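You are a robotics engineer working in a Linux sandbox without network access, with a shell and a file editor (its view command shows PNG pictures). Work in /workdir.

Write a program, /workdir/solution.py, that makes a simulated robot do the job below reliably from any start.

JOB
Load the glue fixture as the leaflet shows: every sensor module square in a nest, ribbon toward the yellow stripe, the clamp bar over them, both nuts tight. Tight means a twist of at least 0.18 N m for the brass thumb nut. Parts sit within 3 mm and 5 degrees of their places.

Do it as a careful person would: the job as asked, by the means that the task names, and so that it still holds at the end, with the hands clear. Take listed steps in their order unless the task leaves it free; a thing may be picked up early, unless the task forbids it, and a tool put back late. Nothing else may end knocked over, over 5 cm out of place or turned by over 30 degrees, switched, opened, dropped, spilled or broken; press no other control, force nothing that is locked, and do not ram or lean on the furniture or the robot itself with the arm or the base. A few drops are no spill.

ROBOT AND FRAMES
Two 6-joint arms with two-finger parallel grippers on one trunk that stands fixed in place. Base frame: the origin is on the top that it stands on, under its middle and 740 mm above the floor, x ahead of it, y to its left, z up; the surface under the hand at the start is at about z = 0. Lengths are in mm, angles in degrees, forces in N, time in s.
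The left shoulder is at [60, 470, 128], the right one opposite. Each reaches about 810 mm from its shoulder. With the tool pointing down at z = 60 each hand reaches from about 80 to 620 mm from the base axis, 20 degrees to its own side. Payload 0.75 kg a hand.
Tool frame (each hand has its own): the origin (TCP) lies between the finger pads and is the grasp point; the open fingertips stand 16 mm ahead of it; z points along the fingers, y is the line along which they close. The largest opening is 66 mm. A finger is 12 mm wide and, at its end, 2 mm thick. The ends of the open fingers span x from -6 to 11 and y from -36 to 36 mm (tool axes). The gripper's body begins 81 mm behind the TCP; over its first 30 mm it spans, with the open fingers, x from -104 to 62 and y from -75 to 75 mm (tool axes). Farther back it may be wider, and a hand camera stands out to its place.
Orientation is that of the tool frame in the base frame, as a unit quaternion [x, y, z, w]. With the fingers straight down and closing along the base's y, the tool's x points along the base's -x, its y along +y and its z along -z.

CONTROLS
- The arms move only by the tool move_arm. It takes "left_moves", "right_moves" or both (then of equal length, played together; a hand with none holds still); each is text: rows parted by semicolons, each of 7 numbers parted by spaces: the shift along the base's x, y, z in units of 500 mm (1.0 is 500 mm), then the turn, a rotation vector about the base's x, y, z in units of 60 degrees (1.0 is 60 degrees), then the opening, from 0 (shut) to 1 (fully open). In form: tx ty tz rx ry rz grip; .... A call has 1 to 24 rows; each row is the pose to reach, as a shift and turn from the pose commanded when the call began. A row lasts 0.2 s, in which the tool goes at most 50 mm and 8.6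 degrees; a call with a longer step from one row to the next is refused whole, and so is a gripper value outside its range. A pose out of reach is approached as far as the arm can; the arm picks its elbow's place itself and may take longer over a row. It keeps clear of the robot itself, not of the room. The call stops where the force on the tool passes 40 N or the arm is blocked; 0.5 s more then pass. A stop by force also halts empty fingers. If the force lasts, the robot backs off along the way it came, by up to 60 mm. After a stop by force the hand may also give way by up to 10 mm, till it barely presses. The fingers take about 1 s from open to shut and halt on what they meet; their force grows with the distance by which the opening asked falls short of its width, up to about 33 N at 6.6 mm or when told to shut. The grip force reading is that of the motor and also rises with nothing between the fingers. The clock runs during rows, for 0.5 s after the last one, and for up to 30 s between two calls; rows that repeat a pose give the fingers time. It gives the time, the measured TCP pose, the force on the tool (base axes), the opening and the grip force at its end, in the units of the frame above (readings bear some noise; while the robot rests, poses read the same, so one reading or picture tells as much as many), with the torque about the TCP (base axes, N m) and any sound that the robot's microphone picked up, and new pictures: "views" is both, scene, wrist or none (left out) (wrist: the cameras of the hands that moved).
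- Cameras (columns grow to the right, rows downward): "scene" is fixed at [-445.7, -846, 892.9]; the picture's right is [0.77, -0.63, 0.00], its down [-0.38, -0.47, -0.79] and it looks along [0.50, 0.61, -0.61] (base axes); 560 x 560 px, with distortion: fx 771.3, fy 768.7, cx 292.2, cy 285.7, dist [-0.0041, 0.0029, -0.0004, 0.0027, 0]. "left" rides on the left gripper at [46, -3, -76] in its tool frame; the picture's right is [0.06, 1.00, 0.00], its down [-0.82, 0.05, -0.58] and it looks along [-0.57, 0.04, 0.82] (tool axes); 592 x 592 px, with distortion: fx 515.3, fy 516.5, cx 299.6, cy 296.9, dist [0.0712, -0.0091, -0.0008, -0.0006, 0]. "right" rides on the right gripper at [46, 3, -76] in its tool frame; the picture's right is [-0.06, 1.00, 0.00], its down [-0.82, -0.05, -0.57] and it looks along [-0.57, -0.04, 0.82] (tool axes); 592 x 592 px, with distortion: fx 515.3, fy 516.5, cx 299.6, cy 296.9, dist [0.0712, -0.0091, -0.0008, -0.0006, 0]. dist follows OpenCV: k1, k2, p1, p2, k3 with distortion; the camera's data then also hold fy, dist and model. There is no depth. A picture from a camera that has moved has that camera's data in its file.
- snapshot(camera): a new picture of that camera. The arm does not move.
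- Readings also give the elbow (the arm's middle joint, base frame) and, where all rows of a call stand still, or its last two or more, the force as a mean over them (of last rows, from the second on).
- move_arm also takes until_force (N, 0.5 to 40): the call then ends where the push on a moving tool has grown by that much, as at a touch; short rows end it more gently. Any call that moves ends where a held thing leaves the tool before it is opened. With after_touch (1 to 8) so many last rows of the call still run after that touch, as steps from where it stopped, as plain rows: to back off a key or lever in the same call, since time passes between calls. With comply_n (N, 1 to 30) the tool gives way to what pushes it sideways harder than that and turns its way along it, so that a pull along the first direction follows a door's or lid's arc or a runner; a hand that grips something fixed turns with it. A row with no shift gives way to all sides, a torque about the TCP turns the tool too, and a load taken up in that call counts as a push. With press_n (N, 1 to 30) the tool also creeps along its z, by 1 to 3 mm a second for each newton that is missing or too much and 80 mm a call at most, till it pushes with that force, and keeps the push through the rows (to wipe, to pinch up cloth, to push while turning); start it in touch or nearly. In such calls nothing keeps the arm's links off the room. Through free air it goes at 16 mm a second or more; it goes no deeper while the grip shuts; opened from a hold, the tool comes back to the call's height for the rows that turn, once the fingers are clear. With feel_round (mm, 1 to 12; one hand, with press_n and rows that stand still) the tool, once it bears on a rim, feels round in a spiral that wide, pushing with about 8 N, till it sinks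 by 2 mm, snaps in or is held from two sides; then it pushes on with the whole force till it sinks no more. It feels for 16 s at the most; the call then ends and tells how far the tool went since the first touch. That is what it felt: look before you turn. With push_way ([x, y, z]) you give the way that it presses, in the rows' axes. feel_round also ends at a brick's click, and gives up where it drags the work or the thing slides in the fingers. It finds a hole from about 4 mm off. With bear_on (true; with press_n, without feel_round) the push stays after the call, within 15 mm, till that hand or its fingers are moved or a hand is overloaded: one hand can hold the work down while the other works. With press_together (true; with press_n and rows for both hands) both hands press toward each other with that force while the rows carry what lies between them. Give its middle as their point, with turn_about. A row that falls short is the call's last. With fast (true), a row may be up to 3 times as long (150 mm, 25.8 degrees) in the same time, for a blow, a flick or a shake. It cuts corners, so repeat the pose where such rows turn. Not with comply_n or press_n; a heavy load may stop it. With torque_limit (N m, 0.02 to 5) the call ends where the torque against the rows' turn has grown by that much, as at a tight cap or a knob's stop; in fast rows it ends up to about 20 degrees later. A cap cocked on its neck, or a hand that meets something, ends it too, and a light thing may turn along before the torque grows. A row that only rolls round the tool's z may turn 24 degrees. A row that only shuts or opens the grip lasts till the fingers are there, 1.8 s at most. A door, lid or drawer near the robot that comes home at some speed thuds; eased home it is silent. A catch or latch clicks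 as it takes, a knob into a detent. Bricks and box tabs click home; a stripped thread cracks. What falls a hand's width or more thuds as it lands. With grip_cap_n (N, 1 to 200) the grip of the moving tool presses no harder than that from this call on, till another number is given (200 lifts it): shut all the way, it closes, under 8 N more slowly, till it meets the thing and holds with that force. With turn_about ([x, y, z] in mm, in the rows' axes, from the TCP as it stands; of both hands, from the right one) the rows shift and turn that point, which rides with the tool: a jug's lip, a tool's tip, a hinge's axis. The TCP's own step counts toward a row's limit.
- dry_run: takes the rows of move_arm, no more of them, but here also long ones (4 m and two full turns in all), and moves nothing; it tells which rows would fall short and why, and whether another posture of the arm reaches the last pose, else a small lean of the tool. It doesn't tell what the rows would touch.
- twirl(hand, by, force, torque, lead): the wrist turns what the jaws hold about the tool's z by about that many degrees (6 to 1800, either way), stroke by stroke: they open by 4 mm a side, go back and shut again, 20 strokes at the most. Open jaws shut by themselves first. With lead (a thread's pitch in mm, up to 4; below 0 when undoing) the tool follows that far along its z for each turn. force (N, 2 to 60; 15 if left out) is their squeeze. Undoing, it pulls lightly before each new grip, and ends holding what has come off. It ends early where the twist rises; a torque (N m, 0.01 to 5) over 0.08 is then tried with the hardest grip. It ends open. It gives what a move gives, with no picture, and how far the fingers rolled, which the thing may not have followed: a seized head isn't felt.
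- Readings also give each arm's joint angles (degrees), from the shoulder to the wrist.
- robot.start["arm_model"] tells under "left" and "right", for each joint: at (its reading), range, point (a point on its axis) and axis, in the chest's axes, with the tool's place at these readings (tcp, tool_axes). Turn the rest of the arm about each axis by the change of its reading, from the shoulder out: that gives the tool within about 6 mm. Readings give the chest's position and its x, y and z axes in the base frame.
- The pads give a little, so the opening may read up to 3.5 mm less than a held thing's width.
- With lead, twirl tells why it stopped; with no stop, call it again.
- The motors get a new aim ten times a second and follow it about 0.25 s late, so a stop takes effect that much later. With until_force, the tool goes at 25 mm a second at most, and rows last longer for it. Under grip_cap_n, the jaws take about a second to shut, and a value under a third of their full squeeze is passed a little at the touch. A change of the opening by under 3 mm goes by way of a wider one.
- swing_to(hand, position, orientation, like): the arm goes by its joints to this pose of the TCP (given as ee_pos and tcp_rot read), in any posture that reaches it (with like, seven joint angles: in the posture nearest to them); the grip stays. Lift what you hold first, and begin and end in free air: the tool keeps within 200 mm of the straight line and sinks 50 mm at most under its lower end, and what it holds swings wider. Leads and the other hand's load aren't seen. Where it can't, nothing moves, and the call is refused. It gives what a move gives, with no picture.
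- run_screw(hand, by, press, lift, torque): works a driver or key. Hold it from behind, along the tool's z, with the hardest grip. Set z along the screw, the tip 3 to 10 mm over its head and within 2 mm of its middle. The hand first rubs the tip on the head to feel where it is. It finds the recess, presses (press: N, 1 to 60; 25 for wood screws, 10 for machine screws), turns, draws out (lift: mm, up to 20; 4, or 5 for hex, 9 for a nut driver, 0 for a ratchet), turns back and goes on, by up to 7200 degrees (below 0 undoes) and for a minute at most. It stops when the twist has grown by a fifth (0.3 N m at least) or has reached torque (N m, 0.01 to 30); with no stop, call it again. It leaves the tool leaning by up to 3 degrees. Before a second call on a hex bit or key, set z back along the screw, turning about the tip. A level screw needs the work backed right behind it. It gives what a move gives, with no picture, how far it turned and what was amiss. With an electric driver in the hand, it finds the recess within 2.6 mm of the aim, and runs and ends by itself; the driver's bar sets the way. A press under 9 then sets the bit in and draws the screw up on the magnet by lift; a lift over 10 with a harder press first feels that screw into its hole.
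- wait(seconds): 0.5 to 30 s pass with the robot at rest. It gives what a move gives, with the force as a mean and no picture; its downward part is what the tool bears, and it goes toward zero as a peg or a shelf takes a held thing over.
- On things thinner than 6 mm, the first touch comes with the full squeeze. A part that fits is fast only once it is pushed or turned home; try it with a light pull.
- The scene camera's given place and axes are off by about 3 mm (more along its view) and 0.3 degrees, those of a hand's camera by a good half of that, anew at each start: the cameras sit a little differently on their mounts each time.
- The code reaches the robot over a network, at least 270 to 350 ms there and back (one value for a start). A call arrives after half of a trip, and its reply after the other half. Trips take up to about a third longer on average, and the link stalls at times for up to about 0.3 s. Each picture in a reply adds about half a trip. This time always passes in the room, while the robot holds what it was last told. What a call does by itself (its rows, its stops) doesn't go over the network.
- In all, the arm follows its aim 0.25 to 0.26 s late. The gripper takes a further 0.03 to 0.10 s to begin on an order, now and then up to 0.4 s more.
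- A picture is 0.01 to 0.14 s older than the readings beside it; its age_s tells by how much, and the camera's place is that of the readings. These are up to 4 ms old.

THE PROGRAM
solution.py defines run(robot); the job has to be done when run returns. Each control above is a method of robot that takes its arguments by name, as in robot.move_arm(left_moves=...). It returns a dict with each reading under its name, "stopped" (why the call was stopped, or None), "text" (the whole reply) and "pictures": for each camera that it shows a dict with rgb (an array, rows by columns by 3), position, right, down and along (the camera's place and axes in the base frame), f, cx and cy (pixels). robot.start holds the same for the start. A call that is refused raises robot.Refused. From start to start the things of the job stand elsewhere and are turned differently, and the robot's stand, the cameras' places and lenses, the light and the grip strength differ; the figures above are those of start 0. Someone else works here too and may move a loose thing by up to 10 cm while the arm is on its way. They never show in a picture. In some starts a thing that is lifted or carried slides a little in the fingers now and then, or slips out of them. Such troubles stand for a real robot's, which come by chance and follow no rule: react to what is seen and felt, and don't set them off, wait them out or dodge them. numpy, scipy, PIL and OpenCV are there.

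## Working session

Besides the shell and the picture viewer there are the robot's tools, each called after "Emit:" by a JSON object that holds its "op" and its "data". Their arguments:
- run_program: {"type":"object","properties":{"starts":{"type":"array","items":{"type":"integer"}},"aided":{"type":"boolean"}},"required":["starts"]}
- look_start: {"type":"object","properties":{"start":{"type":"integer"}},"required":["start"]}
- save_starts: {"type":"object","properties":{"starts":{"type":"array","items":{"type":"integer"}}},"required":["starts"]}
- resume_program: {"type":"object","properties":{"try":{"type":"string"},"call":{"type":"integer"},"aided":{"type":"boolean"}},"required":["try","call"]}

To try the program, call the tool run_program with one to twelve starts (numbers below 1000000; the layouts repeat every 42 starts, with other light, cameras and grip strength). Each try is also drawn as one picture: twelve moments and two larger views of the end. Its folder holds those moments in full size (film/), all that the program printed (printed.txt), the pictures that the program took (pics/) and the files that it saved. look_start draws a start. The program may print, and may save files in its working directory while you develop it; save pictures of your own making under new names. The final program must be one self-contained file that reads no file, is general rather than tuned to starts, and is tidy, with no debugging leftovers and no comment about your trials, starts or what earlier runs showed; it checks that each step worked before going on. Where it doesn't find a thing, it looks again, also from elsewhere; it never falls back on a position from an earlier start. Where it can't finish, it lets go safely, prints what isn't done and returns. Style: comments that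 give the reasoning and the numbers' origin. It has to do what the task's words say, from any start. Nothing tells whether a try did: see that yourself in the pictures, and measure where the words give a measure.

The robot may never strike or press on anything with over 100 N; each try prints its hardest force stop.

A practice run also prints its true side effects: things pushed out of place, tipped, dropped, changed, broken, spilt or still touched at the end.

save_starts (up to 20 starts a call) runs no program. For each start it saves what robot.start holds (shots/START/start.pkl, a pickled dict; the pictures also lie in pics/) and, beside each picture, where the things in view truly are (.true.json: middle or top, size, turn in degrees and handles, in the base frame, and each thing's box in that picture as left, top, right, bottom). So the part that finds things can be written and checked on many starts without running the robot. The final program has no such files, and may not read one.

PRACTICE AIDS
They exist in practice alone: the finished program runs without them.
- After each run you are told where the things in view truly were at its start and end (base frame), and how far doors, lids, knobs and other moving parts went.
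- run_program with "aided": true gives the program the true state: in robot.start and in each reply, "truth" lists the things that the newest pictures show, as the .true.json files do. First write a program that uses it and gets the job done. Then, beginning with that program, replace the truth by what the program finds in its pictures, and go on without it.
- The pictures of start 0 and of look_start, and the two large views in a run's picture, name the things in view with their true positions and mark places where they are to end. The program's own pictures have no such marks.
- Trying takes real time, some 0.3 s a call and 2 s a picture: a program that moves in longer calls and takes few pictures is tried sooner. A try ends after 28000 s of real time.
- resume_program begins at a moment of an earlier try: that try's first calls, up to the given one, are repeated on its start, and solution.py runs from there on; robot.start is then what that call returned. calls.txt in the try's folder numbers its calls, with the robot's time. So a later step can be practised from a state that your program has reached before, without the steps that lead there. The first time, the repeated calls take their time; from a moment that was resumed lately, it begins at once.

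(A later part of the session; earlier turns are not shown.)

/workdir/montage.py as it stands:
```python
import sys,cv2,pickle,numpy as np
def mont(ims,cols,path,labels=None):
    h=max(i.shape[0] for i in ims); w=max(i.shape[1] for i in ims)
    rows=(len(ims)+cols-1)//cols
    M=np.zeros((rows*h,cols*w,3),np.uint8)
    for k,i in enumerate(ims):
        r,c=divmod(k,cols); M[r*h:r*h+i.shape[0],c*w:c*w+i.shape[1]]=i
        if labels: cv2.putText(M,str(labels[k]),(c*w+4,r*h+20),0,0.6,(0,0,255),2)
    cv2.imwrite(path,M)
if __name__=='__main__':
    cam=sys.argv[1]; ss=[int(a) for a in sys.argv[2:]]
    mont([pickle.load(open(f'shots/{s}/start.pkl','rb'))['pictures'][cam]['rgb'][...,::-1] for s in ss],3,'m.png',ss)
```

```bash
cd /workdir && cat src/10_geometry.py src/20_shapes.py src/25_models.py
```

```text
import cv2
import numpy as np
from scipy.spatial import ConvexHull
from scipy.spatial.transform import Rotation

# ---------------------------------------------------------------- poses
# A pose is a 4x4 matrix; lengths are in mm, angles in degrees.


def pose(position=(0, 0, 0), turn=(0, 0, 0)):
    T = np.eye(4)
    T[:3, :3] = Rotation.from_rotvec(np.array(turn, float), degrees=True).as_matrix()
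    T[:3, 3] = position
    return T


def flat(x, y, z=0.0, yaw=0.0):
    return pose((x, y, z), (0, 0, yaw))


def inv(T):
    return np.linalg.inv(T)


def apply(T, points):
    return np.asarray(points, float) @ T[:3, :3].T + T[:3, 3]


def turn_of(T):
    return Rotation.from_matrix(T[:3, :3]).as_rotvec(degrees=True)


def yaw_of(T):
    return np.degrees(np.arctan2(T[1, 0], T[0, 0]))


def tilt_of(T):
    return np.degrees(np.arccos(np.clip(T[2, 2], -1, 1)))


def wrap(angle):
    return (angle + 180) % 360 - 180


def norm(v):
    return float(np.linalg.norm(v))


def unit(v):
    return v / (np.linalg.norm(v, axis=-1, keepdims=True) + 1e-12)


# ---------------------------------------------------------------- pictures


class Picture:
    """One picture with its lens; `pose` is the camera's place as the robot gives it."""

    def __init__(self, data):
        self.rgb = np.asarray(data["rgb"])
        self.image = cv2.GaussianBlur(self.rgb.astype(np.float32), (0, 0), 0.7)
        self.height, self.width = self.rgb.shape[:2]
        self.f = float(data["f"])
        self.K = np.array([[self.f, 0, data["cx"]], [0, data.get("fy", self.f), data["cy"]], [0, 0, 1]])
        self.dist = np.array(data.get("dist", np.zeros(5)), float)
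        u, _, v = np.linalg.svd(np.array([data["right"], data["down"], data["along"]], float).T)
        self.pose = np.eye(4)
        self.pose[:3, :3] = u @ v
        self.pose[:3, 3] = data["position"]

    def project(self, points):
        """Pixels of points in the camera's frame; points far outside the view stay far outside."""
        z = np.maximum(points[..., 2], 1e-3)
        x, y = points[..., 0] / z, points[..., 1] / z
        r = np.minimum(x * x + y * y, 1.5)
        k1, k2, p1, p2, k3 = self.dist
        g = 1 + r * (k1 + r * (k2 + r * k3))
        xc, yc = np.clip(x, -1, 1), np.clip(y, -1, 1)
        u = x * g + 2 * p1 * xc * yc + p2 * (r + 2 * xc * xc)
        v = y * g + p1 * (r + 2 * yc * yc) + 2 * p2 * xc * yc
        return np.stack([self.K[0, 0] * u + self.K[0, 2], self.K[1, 1] * v + self.K[1, 2]], -1)

    def rays(self, pixels):
        pixels = np.ascontiguousarray(pixels, float).reshape(-1, 1, 2)
        n = cv2.undistortPoints(pixels, self.K, self.dist).reshape(-1, 2)
        return unit(np.c_[n, np.ones(len(n))])

    def inside(self, pixels, margin=2):
        u, v = pixels[..., 0], pixels[..., 1]
        return (u >= margin) & (v >= margin) & (u <= self.width - 1 - margin) & (v <= self.height - 1 - margin)

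    def sample(self, pixels, image=None):
        """Colours at a 2-D array of pixel places."""
        pixels = np.clip(pixels, -5, 5000).astype(np.float32)
        return cv2.remap(self.image if image is None else image, pixels[..., 0], pixels[..., 1],
                         cv2.INTER_LINEAR, borderMode=cv2.BORDER_REPLICATE)

    def on_plane(self, pixels, z, camera=None):
        """Where the rays of these pixels meet the level plane at height z."""
        camera = self.pose if camera is None else camera
        rays = self.rays(pixels) @ camera[:3, :3].T
        return camera[:3, 3] + rays * ((z - camera[2, 3]) / np.minimum(rays[:, 2], -1e-3))[:, None]


# ---------------------------------------------------------------- shapes
# Colours under neutral light. Only the ratios between them are used, so brightness and colour cast drop out.
COLOURS = {
    "table": (92, 122, 106), "steel": (160, 160, 160), "steel side": (105, 105, 105), "mat": (52, 52, 54),
    "rim": (180, 130, 48), "stripe": (190, 162, 36), "housing": (165, 160, 155), "board": (32, 80, 52),
    "chip": (48, 48, 48), "lens": (52, 50, 44), "plug": (45, 105, 185), "ribbon": (120, 105, 55),
    "brass": (140, 108, 40), "brass side": (95, 85, 38), "bore": (70, 50, 20),
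    "bar": (56, 56, 62), "bar side": (34, 36, 38), "finger": (34, 36, 35),
}
MATERIAL = {name: k for k, name in enumerate(COLOURS)}
LOG_COLOUR = np.log(np.array(list(COLOURS.values()), float))


def box(x0, x1, y0, y1, z0, z1):
    return [(x, y, z) for x in (x0, x1) for y in (y0, y1) for z in (z0, z1)]


def lathe(x, y, profile, sides=20):
    """A convex round body about an upright axis; the profile lists (radius, height)."""
    a = np.arange(sides) * 2 * np.pi / sides
    grow = 2 / (1 + np.cos(np.pi / sides))  # so the polygon has the circle's mean radius
    return [(x + grow * r * c, y + grow * r * s, z) for r, z in profile for c, s in zip(np.cos(a), np.sin(a))]


class Shape:
    """A thing as a union of convex pieces, each of one material, given as (material, corner points)."""

    def __init__(self, pieces):
        planes, edges, spheres = [], [], []
        for k, (_, points) in enumerate(pieces):
            points = np.array(points, float)
            hull = ConvexHull(points)
            faces = hull.equations
            planes.append(np.unique(faces.round(6) + 0.0, axis=0))
            for i, others in enumerate(hull.neighbors):
                for corner, j in enumerate(others):
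                    if i < j and faces[i, :3] @ faces[j, :3] < 0.9999:
                        a, b = points[np.delete(hull.simplices[i], corner)]
                        edges.append(np.r_[a, b, faces[i], faces[j], k])
            middle = (points.min(0) + points.max(0)) / 2
            spheres.append(np.r_[middle, np.linalg.norm(points - middle, axis=1).max()])
        self.planes, self.edges, self.spheres = planes, np.array(edges), np.array(spheres)
        self.material = np.array([MATERIAL[name] for name, _ in pieces])
        self.corners = np.vstack([points for _, points in pieces])

    def cast(self, T, rays):
        """For rays from the camera (T: the thing's pose there): the distance to the first piece met, and that piece."""
        eye, rays = inv(T)[:3, 3], rays @ T[:3, :3]
        depth, piece = np.full(len(rays), np.inf), np.full(len(rays), -1)
        offset = self.spheres[:, :3] - eye
        near = (offset ** 2).sum(1)[:, None] - (offset @ rays.T) ** 2 < self.spheres[:, 3:] ** 2
        for k in np.flatnonzero(near.any(1)):
            ids = np.flatnonzero(near[k])
            planes = self.planes[k]
            slope = planes[:, :3] @ rays[ids].T
            slope[np.abs(slope) < 1e-9] = 1e-9
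            reach = -(planes[:, :3] @ eye + planes[:, 3])[:, None] / slope
            enter = np.where(slope < 0, reach, -np.inf).max(0)
            hit = (enter < np.where(slope > 0, reach, np.inf).min(0)) & (enter > 0) & (enter < depth[ids])
            depth[ids[hit]], piece[ids[hit]] = enter[hit], k
        return depth, piece


def cast(things, rays):
    """Distance and material along each ray in a list of (shape, pose in the camera); the table lies behind all."""
    depth, material = np.full(len(rays), np.inf), np.full(len(rays), MATERIAL["table"])
    for shape, T in things:
        d, piece = shape.cast(T, rays)
        nearer = d < depth
        depth[nearer], material[nearer] = d[nearer], shape.material[piece[nearer]]
    return depth, material


# The dimensions below were measured from camera pictures of the parts, to about 0.2 mm.
# Fixture frame: origin under the plate's middle, x toward the yellow stripe, y along the row of nests.
NEST_YS, NEST_FLOOR, RIM_TOP = (75, 25, -25, -75), 16.0, 20.3
STUD_YS, COLLAR_TOP, STUD_TOP = (118, -118), 28.0, 44.0
BAR_THICK = 8.0


def fixture_shape():
    pieces = [("steel side", box(-47.4, 47.4, -137.3, 137.3, 0, 11.3)),
              ("steel", box(-47.4, 47.4, -137.3, 137.3, 11.3, 12.1)),
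              ("mat", box(-24.85, 24.85, -99.85, 99.85, 12.1, NEST_FLOOR)),
              ("stripe", box(29.1, 44.9, -99.85, 99.85, 12.1, 12.3))]
    # A rim's section (outward, up): a low wall with a flared lead-in.
    section = [(0, NEST_FLOOR), (0, 18.7), (1.9, RIM_TOP), (2.87, 19.45), (2, NEST_FLOOR)]
    for y in NEST_YS:
        for s in (-1, 1):
            pieces.append(("rim", [(s * (17.8 + o), y + e * 14.4, z) for o, z in section for e in (-1, 1)]))
            pieces.append(("rim", [(e * 20.5, y + s * (11.8 + o), z) for o, z in section for e in (-1, 1)]))
    for y in STUD_YS:
        pieces += [("steel side", lathe(0, y, [(7.9, 12.1), (7.9, COLLAR_TOP - 0.6)])),
                   ("steel", lathe(0, y, [(7.9, COLLAR_TOP - 0.6), (7.3, COLLAR_TOP)])),
                   ("steel", lathe(0, y, [(3, COLLAR_TOP), (3, STUD_TOP - 0.7), (2.3, STUD_TOP)], 12))]
    return Shape(pieces)


def module_shape():
    """Origin under the middle, x toward the ribbon: a seated module has the fixture's axes."""
    def ring(a, b, z):
        return [(i * x, j * y, z) for x, y in ((a, b - 0.6), (a - 0.6, b)) for i in (-1, 1) for j in (-1, 1)]
    return Shape([("board", box(-16.9, 16.9, -10.9, 10.9, 0, 2.9)),
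                  ("housing", ring(16.25, 10.15, 2.9) + ring(16.25, 10.15, 10.8) + ring(15.75, 9.65, 11.3)),
                  ("board", box(-15.2, -5.6, -9, -0.75, 11.3, 11.6)),
                  ("housing", lathe(3.5, 0, [(8.1, 11.3), (8.1, 16.4)])),
                  ("lens", lathe(3.5, 0, [(7.3, 16.4), (5, 17.5)])),
                  ("lens", lathe(3.5, 0, [(5, 17.5), (5, 25.6)])),
                  ("chip", box(12.35, 15.9, -1, 6.8, 11.3, 12.3)),
                  ("plug", box(13.35, 14.9, 0.4, 5.5, 12.3, 13.5)),
                  ("ribbon", [(x + t, y, z) for x, z in ((13, 13.5), (10, 27)) for t in (0, 0.5) for y in (1, 4.6)])])


def bar_shape():
    """Origin under the middle, x toward the yellow edge: the fitted bar has the fixture's axes."""
    ys = [-129.8] + [y + s * 9.8 for y in NEST_YS[::-1] for s in (-1, 1)] + [129.8]
    pieces = [("stripe", box(18.2, 22.5, -100, 100, BAR_THICK, BAR_THICK + 0.2))]
    for material, z0, z1 in (("bar side", 0, BAR_THICK - 0.3), ("bar", BAR_THICK - 0.3, BAR_THICK)):
        pieces += [(material, box(-22.9, -5.9, -129.8, 129.8, z0, z1)),
                   (material, box(17.1, 22.9, -129.8, 129.8, z0, z1))]
        pieces += [(material, box(-5.9, 17.1, a, b, z0, z1)) for a, b in zip(ys[::2], ys[1::2])]
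    pieces += [("bar side", lathe(0, y, [(3.6, BAR_THICK), (3.6, BAR_THICK + 0.05)], 12)) for y in STUD_YS]
    return Shape(pieces)


def nut_shape():
    """Origin under the boss that the knurled disc stands on."""
    return Shape([("brass side", lathe(0, 0, [(7, 0), (7, 5)], 12)),
                  ("brass side", lathe(0, 0, [(12.75, 5), (12.75, 14)], 24)),
                  ("brass", lathe(0, 0, [(12.75, 14), (11.9, 15)], 24)),
                  ("bore", lathe(0, 0, [(3.3, 15), (3.3, 15.05)], 12))])


TIP_Z, TIP_X = 15.7, 3.5  # the middle of the fingertips' edge, in the tool's frame


def finger_shape(opening):
    section = [(8.5, 0, TIP_Z), (-1.5, 0, TIP_Z), (8.5, 1.6, TIP_Z), (-1.5, 1.6, TIP_Z),
               (-24.8, 6.3, -50), (22, 6.3, -50), (23, 25, -50), (-24.8, 25, -50)]
    return Shape([("finger", [(x, s * (opening / 2 + y), z) for x, y, z in section]) for s in (-1, 1)])


FIXTURE, MODULE, BAR, NUT = fixture_shape(), module_shape(), bar_shape(), nut_shape()
```

```bash
cd /workdir && cat src/30_fitting.py src/35_kinematics.py lib.py
```

```text
# ---------------------------------------------------------------- fitting a shape to a picture


class Outline:
    """The points where a shape at pose T (in the camera) should show a change of colour in the picture."""

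    def __init__(self, picture, shape, T, others=(), spacing=4.0):
        e, eye = shape.edges, np.r_[inv(T)[:3, 3], 1]
        e = e[(e[:, 6:10] @ eye > 0) != (e[:, 10:14] @ eye > 0)]  # one face seen, the other not
        a, b = apply(T, e[:, :3]), apply(T, e[:, 3:6])
        length = np.linalg.norm(unit(a) - unit(b), axis=1) * picture.f
        count = np.where(length > 1, np.ceil(length / spacing), 0).astype(int)
        ids = np.repeat(np.arange(len(e)), count)
        share = (np.arange(len(ids)) - np.repeat(np.cumsum(count) - count, count) + 0.5) / count[ids]
        e = e[ids]
        points = e[:, :3] + share[:, None] * (e[:, 3:6] - e[:, :3])
        seen = apply(T, points)
        keep = (seen[:, 2] > 20) & picture.inside(picture.project(seen), 3)
        e, points, seen = e[keep], points[keep], seen[keep]
        pixels, piece = picture.project(seen), e[:, 14].astype(int)
        along = unit(picture.project(apply(T, points + 0.1 * unit(e[:, 3:6] - e[:, :3]))) - pixels)
        normal = np.c_[along[:, 1], -along[:, 0]]
        middle = picture.project(apply(T, points + 0.1 * unit(shape.spheres[piece, :3] - points)))
        normal *= -np.sign(((middle - pixels) * normal).sum(1))[:, None]  # outward from the piece
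        keep = np.zeros(len(points), bool)
        contrast = np.zeros((len(points), 3))
        if len(points):
            # Keep a point only if its piece is in sight just inside it and something else shows just outside.
            rays = picture.rays(np.vstack([pixels - 1.2 * normal, pixels + 1.2 * normal]))
            inner, outer = cast([(shape, T), *others], rays)[1].reshape(2, -1)
            depth = cast([(shape, T), *others], picture.rays(pixels + 0.3 * normal))[0]
            contrast = LOG_COLOUR[outer] - LOG_COLOUR[inner]
            keep = ((inner == shape.material[piece]) & (depth > np.linalg.norm(seen, axis=1) - 0.8)
                    & (np.linalg.norm(contrast, axis=1) > 0.25))
        self.points, self.pixels, self.normal = points[keep], pixels[keep], normal[keep]
        self.contrast, self.piece = contrast[keep], piece[keep]

    def __len__(self):
        return len(self.points)

    def response(self, picture, steps):
        """How well the picture shows each point's change of colour at these steps along its normal (about 0 to 1)."""
        along = np.c_[self.normal[:, 1], -self.normal[:, 0]]
        places = self.pixels[:, None] + self.normal[:, None] * np.r_[steps[0] - 1, steps, steps[-1] + 1][:, None]
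        colour = sum(picture.sample(places + k * along[:, None]) for k in (-1, 0, 1)) / 3
        level = cv2.blur(colour, (7, 1)) + 8
        change = colour[:, 2:] - colour[:, :-2]
        way = unit(self.contrast)[:, None]
        relative = change / level[:, 1:-1]
        fitting = (relative * way).sum(2)
        fitting -= 0.5 * np.linalg.norm(relative - fitting[..., None] * way, axis=2)
        # The peak's place is read from the plain change, which unlike the relative one is not drawn to the dark side.
        return fitting / (0.5 * np.linalg.norm(self.contrast, axis=1)[:, None]), (change * way).sum(2)

    def search(self, picture, reach):
        """The offset along each normal to the best matching edge, and that match's weight."""
        steps = np.arange(-reach - 1, reach + 2.0)
        match, change = self.response(picture, steps)
        peak = (change[:, 1:-1] >= change[:, :-2]) & (change[:, 1:-1] > change[:, 2:])
        worth = np.clip(match[:, 1:-1], 0, 0.7) * peak * np.exp(-0.5 * (steps[1:-1] / (0.8 * reach)) ** 2)
        rows, k = np.arange(len(self)), worth.argmax(1) + 1
        before, at, after = change[rows, k - 1], change[rows, k], change[rows, k + 1]
        offset = steps[k] + np.clip(0.5 * (before - after) / np.minimum(before - 2 * at + after, -1e-6), -0.5, 0.5)
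        return offset, np.clip((match[rows, k] - 0.08) / 0.35, 0, 1) * (worth.max(1) > 0)


class Fit:
    """A fitted pose T in the camera, the share of the outline found there, and the pose's covariance."""

    def __init__(self, T, share=0.0, count=0, covariance=None):
        self.T, self.share, self.count = T, share, count
        self.covariance = np.eye(6) * 1e4 if covariance is None else covariance


def fit(picture, shape, T, others=(), prior=None, spread=(30, 30, 30, 10, 10, 10), reaches=(10, 7, 5, 3, 3, 2)):
    """Moves a shape from T till its outline lies on the picture's edges.

    `spread` tells how far (mm, degrees, in the shape's own axes) it may lie from the pose `prior`.
    """
    prior = T if prior is None else prior
    pull = np.diag(1 / np.square(np.array(spread, float)))
    for reach in reaches:
        line = Outline(picture, shape, T, others)
        if len(line) < 12:
            return Fit(T)
        offset, weight = line.search(picture, reach)
        goal = ((line.pixels + line.normal * offset[:, None]) * line.normal).sum(1)

        def across(U):
            return (picture.project(apply(U, line.points)) * line.normal).sum(1)

        for scale in (reach, 0.6 * reach, 0.4 * reach):
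            now = across(T)
            J = np.stack([across(T @ pose(d[:3], d[3:])) - now for d in 0.01 * np.eye(6)], 1) / 0.01
            miss = goal - now
            # Neighbouring points err alike, so each counts as a measurement good to 1.5 px only.
            w = weight / (1 + (miss / max(scale, 0.8)) ** 2) ** 2 / 1.5 ** 2
            away = inv(prior) @ T
            information = J.T @ (J * w[:, None]) + pull
            step = np.linalg.solve(information, J.T @ (w * miss) - pull @ np.r_[away[:3, 3], turn_of(away)])
            T = T @ pose(step[:3], step[3:])
    found = (weight > 0.25) & (np.abs(goal - across(T)) < 1.5)
    return Fit(T, found.mean(), int(found.sum()), np.linalg.inv(information))


# ---------------------------------------------------------------- kinematics
# Joints: waist, shoulder, elbow, forearm roll, wrist pitch, wrist roll. Lengths and ranges are those of
# robot.start["arm_model"]. `side` is +1 for the left arm and -1 for the right, its mirror image.
SHOULDER = np.array([60.0, 470.0, 128.0])
UPPER_ARM, FOREARM, HAND = (60.0, 0.0, 300.0), 300.0, 200.0
JOINT_LOW = np.array([-175, -104, 2, -175, -105, -175.0])
JOINT_HIGH = np.array([175, 70, 178, 175, 126, 175.0])
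DOWN = pose(turn=(0, 180, 0))  # fingers down, closing along y, the camera on the -x side
FLANGE = pose(turn=(0, 90, 0))  # from the wrist's axes to the tool's


def about(axis, angle, shift=(0, 0, 0)):
    c, s = np.cos(np.radians(angle)), np.sin(np.radians(angle))
    i, j = (axis + 1) % 3, (axis + 2) % 3
    T = np.eye(4)
    T[i, i], T[i, j], T[j, i], T[j, j] = c, -s, s, c
    T[:3, 3] = shift
    return T


def elbow_frame(side, q):
    return about(2, -side * q[0], SHOULDER * (1, side, 1)) @ about(1, q[1]) @ about(1, q[2] - 90, UPPER_ARM)


def forward(side, q):
    wrist = about(0, -side * q[3], (FOREARM, 0, 0)) @ about(1, q[4]) @ about(0, -side * q[5])
    return elbow_frame(side, q) @ wrist @ about(1, 90, (HAND, 0, 0))


def inverse(side, T):
    """The joint angles (elbow up, wrist bent down) for a tool pose, or None where the arm is too short."""
    x, y, z = T[:3, 3] - HAND * T[:3, 2] - SHOULDER * (1, side, 1)
    upper, bend = norm(UPPER_ARM), np.degrees(np.arctan2(UPPER_ARM[0], UPPER_ARM[2]))
    cosine = (x * x + y * y + z * z - upper ** 2 - FOREARM ** 2) / (2 * upper * FOREARM)
    if abs(cosine) >= 1:
        return None
    fold = np.arccos(cosine)
    lean = np.arctan2(np.hypot(x, y), z) - np.arctan2(FOREARM * np.sin(fold), upper + FOREARM * cosine)
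    q = [-side * np.degrees(np.arctan2(y, x)), np.degrees(lean) - bend, np.degrees(fold) + bend]
    R = elbow_frame(side, q)[:3, :3].T @ T[:3, :3] @ FLANGE[:3, :3].T
    a, b, c = np.degrees([np.arctan2(R[1, 0], -R[2, 0]), np.arccos(np.clip(R[0, 0], -1, 1)),
                          np.arctan2(R[0, 1], R[0, 2])])
    return np.array(q + [-side * a, b, -side * c])


def difference(A, B):
    """Shift and turn, in base axes, from pose B to pose A."""
    return np.r_[A[:3, 3] - B[:3, 3], turn_of(A @ inv(B))]
import glob,pickle,json,sys,time
for _f in sorted(glob.glob('/workdir/src/[1-3]*.py')): exec(compile(open(_f).read(),_f,'exec'))
from montage import mont
from dev import start,truth,zoom
np.set_printoptions(precision=2,suppress=True,linewidth=160)
def draw(pic,things,k=2,crop=None,others=(),img=None):
    im=cv2.resize(pic.rgb[...,::-1],None,fx=k,fy=k,interpolation=cv2.INTER_CUBIC) if img is None else img
    for n,(sh,T) in enumerate(things):
        l=Outline(pic,sh,T,[t for j,t in enumerate(things) if j!=n]+list(others),spacing=2.5)
        if not len(l): continue
        o,w=l.search(pic,2)
        for p,oo,ww in zip(l.pixels,o,w):
            c=(0,255,0) if ww>.25 and abs(oo)<1.5 else (0,0,255)
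            cv2.circle(im,(int((p[0]+.5)*k*16-8),int((p[1]+.5)*k*16-8)),14,c,-1,cv2.LINE_AA,4)
    if crop is not None:
        x,y,r=crop; im=cv2.getRectSubPix(im,(int(2*r*k),int(2*r*k)),(x*k,y*k))
    return im
def load(run): return pickle.load(open(glob.glob(f'/workdir/runs/{run}*/log.pkl')[0],'rb'))
def six(T): return np.r_[T[:3,3],turn_of(T)]
def read(r,h):
    T=np.eye(4); T[:3,:3]=Rotation.from_quat(r[h+'_tcp_rot']).as_matrix(); T[:3,3]=r[h+'_ee_pos']; return T
def calibrate(make,d,free,views,rounds=(8,6,4,3,3,2),sd=3.0,spread=(30,30,30,10,10,10)):
    """views: dicts with pic,T,others,(arg). make(d,arg)->Shape"""
    d=dict(d); d0=dict(d)
    for reach in rounds:
        H=np.eye(len(free))/sd**2; g=np.array([(d0[k]-d[k])/sd**2 for k in free]); tot=0; cache={}
        for v in views:
            arg=v.get('arg')
            if arg not in cache:
                pieces=make(d,arg); sh=Shape(pieces)
                C=sh.corners; dC=[(np.vstack([p for _,p in make({**d,k:d[k]+.01},arg)])-C)/.01 for k in free]
                own=np.concatenate([[k]*len(p) for k,(_,p) in enumerate(pieces)])
                cache[arg]=sh,C,np.array(dC),own
            sh,C,dC,own=cache[arg]; pic=v['pic']; sp=v.get('spread',spread)
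            f=fit(pic,sh,v['T'],v.get('others',()),prior=v.get('prior'),spread=sp,reaches=(reach,reach)); T=v['T']=f.T; v['share']=f.share
            l=Outline(pic,sh,T,v.get('others',()))
            if len(l)<12: continue
            o,w=l.search(pic,reach); w=w/(1+(o/max(.5*reach,1))**2)**2/1.5**2
            e=sh.edges; a,b=e[:,:3],e[:,3:6]; ab=b-a
            s=np.clip(((l.points[:,None]-a)*ab).sum(2)/(ab**2).sum(1),0,1)
            dist=np.linalg.norm(a+s[...,None]*ab-l.points[:,None],axis=2)+1e3*(e[:,14][None]!=l.piece[:,None])
            ie=dist.argmin(1); s=s[np.arange(len(ie)),ie]
            ia=(np.linalg.norm(a[ie][:,None]-C,axis=2)+1e3*(own[None]!=l.piece[:,None])).argmin(1)
            ib=(np.linalg.norm(b[ie][:,None]-C,axis=2)+1e3*(own[None]!=l.piece[:,None])).argmin(1)
            ac=lambda U,P:(pic.project(apply(U,P))*l.normal).sum(1)
            now=ac(T,l.points)
            Jp=np.stack([ac(T@pose(x[:3],x[3:]),l.points)-now for x in .01*np.eye(6)],1)/.01
            Jd=np.stack([ac(T,l.points+.01*(c[ia]*(1-s[:,None])+c[ib]*s[:,None]))-now for c in dC],1)/.01
            pull=np.diag(1/np.square(np.array(sp,float))); aw=six(inv(v['prior'])@T) if v.get('prior') is not None else np.zeros(6)
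            A=Jp.T@(Jp*w[:,None])+pull; B=Jp.T@(Jd*w[:,None]); Ai=np.linalg.inv(A)
            H+=Jd.T@(Jd*w[:,None])-B.T@Ai@B; g+=Jd.T@(w*o)-B.T@Ai@(Jp.T@(w*o)-pull@aw)
        st=np.linalg.solve(H,g)
        for k,x in zip(free,st): d[k]+=x
        print('reach',reach,'share',np.mean([v['share'] for v in views]).round(3),'step',np.abs(st).max().round(2))
    print(', '.join('%s=%.2f(%.2f)'%(k,d[k],s) for k,s in zip(free,np.sqrt(np.diag(np.linalg.inv(H))))))
    return d
```

Emit:
{"op": "run_program", "data": {"starts": [1,5,9,28,37,12], "aided": true}}

```text
start 1: the program ran to its end; ended at 41 s after 24 calls; force stops 0; side effects: none; picture: runs/007_start1/film.png
truly, at the start (base frame, mm): sensor module middle [408.0, 351.0, 14.0], turned -130.0 degrees; sensor module middle [174.0, 166.0, 14.0], turned -152.0 degrees; sensor module middle [85.0, 283.0, 14.0], turned -159.0 degrees; sensor module middle [260.0, 6.0, 33.0], turned -82.0 degrees; clamp bar middle [322.0, -333.0, 4.0], turned -122.0 degrees; brass thumb nut middle [153.0, -69.0, 8.0], turned 136.0 degrees; brass thumb nut middle [352.0, -17.0, 8.0], turned -31.0 degrees; leaflet middle [532.0, 80.0, 133.0], turned -92.0 degrees; blue carrier tray middle [260.0, 335.0, 4.0], turned -90.0 degrees
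truly, at the end (base frame, mm): sensor module middle [408.0, 351.0, 14.0], turned -130.0 degrees; sensor module middle [174.0, 166.0, 14.0], turned -152.0 degrees; sensor module middle [85.0, 283.0, 14.0], turned -159.0 degrees; sensor module middle [260.0, 6.0, 33.0], turned -82.0 degrees; clamp bar middle [322.0, -333.0, 4.0], turned -122.0 degrees; brass thumb nut middle [153.0, -69.0, 8.0], turned 136.0 degrees; brass thumb nut middle [352.0, -17.0, 8.0], turned -31.0 degrees; blue carrier tray middle [260.0, 335.0, 4.0], turned -90.0 degrees; leaflet middle [532.0, 80.0, 133.0], turned -92.0 degrees
left far [[-2.0, 1.2, -0.3, np.float64(-0.1)], [1.1, -0.3, 0.4, np.float64(0.0)], [-1.0, 1.6, -2.2, np.float64(0.3)]]
left small [[0.2, 0.5, 0.9, np.float64(-0.3)], [0.1, -1.1, 0.4, np.float64(0.1)], [-0.3, 0.4, -0.9, np.float64(0.2)]]
left small [[-0.7, 1.1, -0.5, np.float64(-0.5)], [0.8, -2.2, 1.2, np.float64(0.3)], [0.2, 1.0, 0.1, np.float64(0.3)]]
left small [[0.9, 0.4, 0.4, np.float64(-0.1)], [-1.2, -0.3, -0.4, np.float64(-0.3)], [0.9, -1.5, 2.5, np.float64(0.1)]]

start 5: the program ran to its end; ended at 43 s after 24 calls; force stops 0; side effects: none; picture: runs/007_start5/film.png
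truly, at the start (base frame, mm): sensor module middle [337.0, 260.0, 14.0], turned 176.0 degrees; sensor module middle [156.0, -149.0, 14.0], turned 160.0 degrees; sensor module middle [124.0, -22.0, 14.0], turned 104.0 degrees; sensor module middle [262.0, -176.0, 33.0], turned -81.0 degrees; clamp bar middle [385.0, -313.0, 4.0], turned 90.0 degrees; brass thumb nut middle [101.0, -301.0, 8.0], turned 160.0 degrees; brass thumb nut middle [109.0, -207.0, 8.0], turned 72.0 degrees; leaflet middle [539.0, -131.0, 133.0], turned -90.0 degrees; blue carrier tray middle [260.0, 135.0, 4.0], turned -90.0 degrees
truly, at the end (base frame, mm): sensor module middle [337.0, 260.0, 14.0], turned 176.0 degrees; sensor module middle [156.0, -149.0, 14.0], turned 160.0 degrees; sensor module middle [124.0, -22.0, 14.0], turned 104.0 degrees; sensor module middle [262.0, -176.0, 33.0], turned -81.0 degrees; clamp bar middle [385.0, -313.0, 4.0], turned 90.0 degrees; brass thumb nut middle [101.0, -301.0, 8.0], turned 160.0 degrees; brass thumb nut middle [109.0, -207.0, 8.0], turned 72.0 degrees; leaflet middle [539.0, -131.0, 133.0], turned -90.0 degrees; blue carrier tray middle [260.0, 135.0, 4.0], turned -90.0 degrees
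right far [[-0.7, -2.0, -1.0, np.float64(0.1)], [-0.1, 1.8, 0.7, np.float64(-0.1)], [0.1, -1.6, -0.3, np.float64(-0.2)]]
right small [[-0.6, 1.0, -0.4, np.float64(0.3)], [-0.3, 1.0, -0.1, np.float64(-0.3)], [0.3, -2.5, -1.2, np.float64(-0.2)]]
right small [[0.3, 2.7, 1.9, np.float64(0.7)], [0.1, -0.7, -0.5, np.float64(-0.6)], [-1.4, -0.7, -0.0, np.float64(0.3)]]
right small [[0.5, 0.7, 0.7, np.float64(-0.2)], [-0.2, -0.7, 0.3, np.float64(0.3)], [0.1, -0.2, -0.4, np.float64(-0.6)]]

start 9: the program ran to its end; ended at 44 s after 24 calls; force stops 0; side effects: none; picture: runs/007_start9/film.png
truly, at the start (base frame, mm): sensor module middle [90.0, 61.0, 14.0], turned 62.0 degrees; sensor module middle [305.0, 5.0, 14.0], turned 71.0 degrees; sensor module middle [292.0, -152.0, 14.0], turned 47.0 degrees; sensor module middle [210.0, -99.0, 33.0], turned -82.0 degrees; clamp bar middle [284.0, -415.0, 4.0], turned -86.0 degrees; brass thumb nut middle [218.0, -393.0, 8.0], turned 174.0 degrees; brass thumb nut middle [87.0, -187.0, 8.0], turned 112.0 degrees; blue carrier tray middle [210.0, 185.0, 4.0], turned -90.0 degrees
truly, at the end (base frame, mm): sensor module middle [90.0, 61.0, 14.0], turned 62.0 degrees; sensor module middle [305.0, 5.0, 14.0], turned 71.0 degrees; sensor module middle [292.0, -152.0, 14.0], turned 47.0 degrees; sensor module middle [210.0, -99.0, 33.0], turned -82.0 degrees; clamp bar middle [284.0, -415.0, 4.0], turned -86.0 degrees; brass thumb nut middle [218.0, -393.0, 8.0], turned 174.0 degrees; brass thumb nut middle [87.0, -187.0, 8.0], turned 112.0 degrees; leaflet middle [468.0, -70.0, 133.0], turned -94.0 degrees; blue carrier tray middle [210.0, 185.0, 4.0], turned -90.0 degrees
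right far [[-2.5, -2.5, -2.5, np.float64(-0.0)], [0.7, 0.8, 0.7, np.float64(0.1)], [-0.1, -0.4, -0.3, np.float64(-0.5)]]
right small [[-0.1, -0.5, 0.7, np.float64(0.2)], [0.9, 2.5, 0.4, np.float64(-0.2)], [-0.4, -1.9, -0.9, np.float64(0.2)]]
right small [[-0.2, 0.0, 0.7, np.float64(0.1)], [0.9, 0.7, 0.7, np.float64(-0.2)], [-0.8, -2.2, -1.2, np.float64(-0.0)]]
right small [[0.7, 2.7, 0.1, np.float64(-0.2)], [0.0, -1.9, -1.3, np.float64(-0.1)], [-0.3, 1.5, 1.6, np.float64(0.2)]]

start 28: the program ran to its end; ended at 42 s after 24 calls; force stops 0; side effects: none; picture: runs/007_start28/film.png
truly, at the start (base frame, mm): sensor module middle [200.0, 124.0, 14.0], turned -42.0 degrees; sensor module middle [263.0, 316.0, 14.0], turned -37.0 degrees; sensor module middle [196.0, 190.0, 14.0], turned 133.0 degrees; sensor module middle [112.0, -26.0, 33.0], turned -81.0 degrees; clamp bar middle [215.0, -182.0, 4.0], turned 90.0 degrees; brass thumb nut middle [207.0, 3.0, 8.0], turned -66.0 degrees; brass thumb nut middle [25.0, -276.0, 8.0], turned 19.0 degrees; leaflet middle [402.0, 44.0, 133.0], turned -100.0 degrees; blue carrier tray middle [110.0, 285.0, 4.0], turned -90.0 degrees
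truly, at the end (base frame, mm): sensor module middle [200.0, 124.0, 14.0], turned -42.0 degrees; sensor module middle [263.0, 316.0, 14.0], turned -37.0 degrees; sensor module middle [196.0, 190.0, 14.0], turned 133.0 degrees; sensor module middle [112.0, -26.0, 33.0], turned -81.0 degrees; clamp bar middle [215.0, -182.0, 4.0], turned 90.0 degrees; brass thumb nut middle [25.0, -276.0, 8.0], turned 19.0 degrees; leaflet middle [402.0, 44.0, 133.0], turned -100.0 degrees; blue carrier tray middle [110.0, 285.0, 4.0], turned -90.0 degrees
right far [[-0.2, -2.2, -0.5, np.float64(0.3)], [-1.7, 1.0, 1.3, np.float64(0.0)], [0.6, -1.0, -1.4, np.float64(0.1)]]
right small [[-0.6, 1.2, 0.3, np.float64(-0.5)], [1.2, -0.3, -1.3, np.float64(0.1)], [-1.3, 0.5, 1.2, np.float64(0.0)]]
right small [[2.1, 0.2, 0.3, np.float64(0.1)], [-1.5, -1.0, -1.1, np.float64(0.0)], [1.1, 0.6, 1.0, np.float64(0.0)]]
right small [[0.4, 0.1, 0.8, np.float64(-0.5)], [-0.5, -0.5, -1.2, np.float64(0.5)], [0.0, -0.1, -0.9, np.float64(-0.1)]]

start 37: the program ran to its end; ended at 40 s after 24 calls; force stops 0; side effects: none; picture: runs/007_start37/film.png
truly, at the start (base frame, mm): sensor module middle [69.0, 299.0, 14.0], turned 39.0 degrees; sensor module middle [385.0, 236.0, 14.0], turned 62.0 degrees; sensor module middle [152.0, 45.0, 14.0], turned -126.0 degrees; sensor module middle [262.0, -76.0, 33.0], turned -81.0 degrees; clamp bar middle [370.0, -262.0, 4.0], turned 88.0 degrees; brass thumb nut middle [244.0, -376.0, 8.0], turned 86.0 degrees; brass thumb nut middle [200.0, -211.0, 8.0], turned 155.0 degrees; leaflet middle [536.0, -17.0, 133.0], turned -91.0 degrees; blue carrier tray middle [145.0, 144.0, 4.0], turned -122.0 degrees
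truly, at the end (base frame, mm): sensor module middle [69.0, 299.0, 14.0], turned 39.0 degrees; sensor module middle [385.0, 236.0, 14.0], turned 62.0 degrees; sensor module middle [152.0, 45.0, 14.0], turned -126.0 degrees; sensor module middle [262.0, -76.0, 33.0], turned -81.0 degrees; clamp bar middle [370.0, -262.0, 4.0], turned 88.0 degrees; brass thumb nut middle [244.0, -376.0, 8.0], turned 86.0 degrees; brass thumb nut middle [200.0, -211.0, 8.0], turned 155.0 degrees; leaflet middle [536.0, -17.0, 133.0], turned -91.0 degrees; blue carrier tray middle [145.0, 144.0, 4.0], turned -122.0 degrees
right far [[-1.6, -1.4, 0.4, np.float64(0.0)], [0.2, -0.1, -0.2, np.float64(0.0)], [-0.4, 0.3, 0.9, np.float64(0.0)]]
right small [[1.5, -2.2, 0.4, np.float64(-0.1)], [-0.5, 0.3, -1.0, np.float64(0.5)], [-0.2, 0.6, 0.5, np.float64(-0.5)]]
right small [[0.6, -0.3, 0.5, np.float64(0.2)], [-1.5, 1.4, -0.5, np.float64(-0.2)], [0.8, -2.6, -1.2, np.float64(-0.2)]]
right small [[-0.2, 2.6, 0.6, np.float64(0.2)], [1.0, -0.1, 0.6, np.float64(-0.0)], [-0.5, 0.5, -1.6, np.float64(-0.3)]]

start 12: the program ran to its end; ended at 41 s after 24 calls; force stops 0; side effects: none; picture: runs/007_start12/film.png
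truly, at the start (base frame, mm): sensor module middle [89.0, 199.0, 14.0], turned 179.0 degrees; sensor module middle [283.0, 585.0, 14.0], turned -20.0 degrees; sensor module middle [155.0, 174.0, 14.0], turned 66.0 degrees; sensor module middle [262.0, 124.0, 33.0], turned -81.0 degrees; clamp bar middle [409.0, -113.0, 4.0], turned -80.0 degrees; brass thumb nut middle [163.0, -186.0, 8.0], turned -161.0 degrees; brass thumb nut middle [200.0, -77.0, 8.0], turned -8.0 degrees; blue carrier tray middle [260.0, 435.0, 4.0], turned -90.0 degrees; leaflet middle [576.0, 165.0, 133.0], turned -89.0 degrees
truly, at the end (base frame, mm): sensor module middle [89.0, 199.0, 14.0], turned 179.0 degrees; sensor module middle [283.0, 585.0, 14.0], turned -20.0 degrees; sensor module middle [155.0, 174.0, 14.0], turned 66.0 degrees; sensor module middle [262.0, 124.0, 33.0], turned -81.0 degrees; clamp bar middle [409.0, -113.0, 4.0], turned -80.0 degrees; brass thumb nut middle [163.0, -186.0, 8.0], turned -161.0 degrees; brass thumb nut middle [200.0, -77.0, 8.0], turned -8.0 degrees; blue carrier tray middle [260.0, 435.0, 4.0], turned -90.0 degrees; leaflet middle [576.0, 165.0, 133.0], turned -89.0 degrees
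left far [[-1.6, 0.7, -0.8, np.float64(0.0)], [0.8, -1.1, 0.6, np.float64(0.3)], [0.1, 1.0, -0.4, np.float64(-0.5)]]
left small [[-1.5, -0.0, 0.3, np.float64(0.1)], [1.7, -0.0, 0.8, np.float64(0.1)], [-1.9, 1.1, -1.1, np.float64(-0.2)]]
left small [[1.4, -0.4, 1.7, np.float64(-0.1)], [-1.3, 0.3, -1.2, np.float64(0.3)], [0.8, 0.1, 1.2, np.float64(-0.3)]]
left small [[-0.9, -0.1, -1.2, np.float64(0.5)], [0.9, -0.7, 1.0, np.float64(-0.2)], [-1.2, 0.6, -0.9, np.float64(0.2)]]
```

```bash
cd /workdir && ls -la --time-style=full-iso runs/007_start*/log.pkl && cat runs/007_start1/calls.txt | head -30
```

```text
-rw-r--r-- 1 agent agent 15649473 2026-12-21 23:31:20.948394039 +0000 runs/007_start1/log.pkl
-rw-r--r-- 1 agent agent 15649129 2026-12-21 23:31:19.044393973 +0000 runs/007_start12/log.pkl
-rw-r--r-- 1 agent agent 15649650 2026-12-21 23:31:36.460394573 +0000 runs/007_start28/log.pkl
-rw-r--r-- 1 agent agent 15649586 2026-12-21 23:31:20.948394039 +0000 runs/007_start37/log.pkl
-rw-r--r-- 1 agent agent 15649570 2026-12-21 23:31:21.608394061 +0000 runs/007_start5/log.pkl
-rw-r--r-- 1 agent agent 15649187 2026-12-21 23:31:37.988394626 +0000 runs/007_start9/log.pkl
1 2.6 s move_arm
2 5.2 s move_arm
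3 7.4 s move_arm
4 8.6 s move_arm
5 11.2 s move_arm
6 13.8 s move_arm
7 16.0 s move_arm
8 17.2 s move_arm
9 17.6 s snapshot
10 21.0 s move_arm
11 23.1 s move_arm
12 24.1 s move_arm
13 25.2 s move_arm
14 26.2 s move_arm
15 27.2 s move_arm
16 28.2 s move_arm
17 29.2 s move_arm
18 30.3 s move_arm
19 31.3 s move_arm
20 32.3 s move_arm
21 33.3 s move_arm
22 34.5 s move_arm
23 35.8 s move_arm
24 40.6 s move_arm
```

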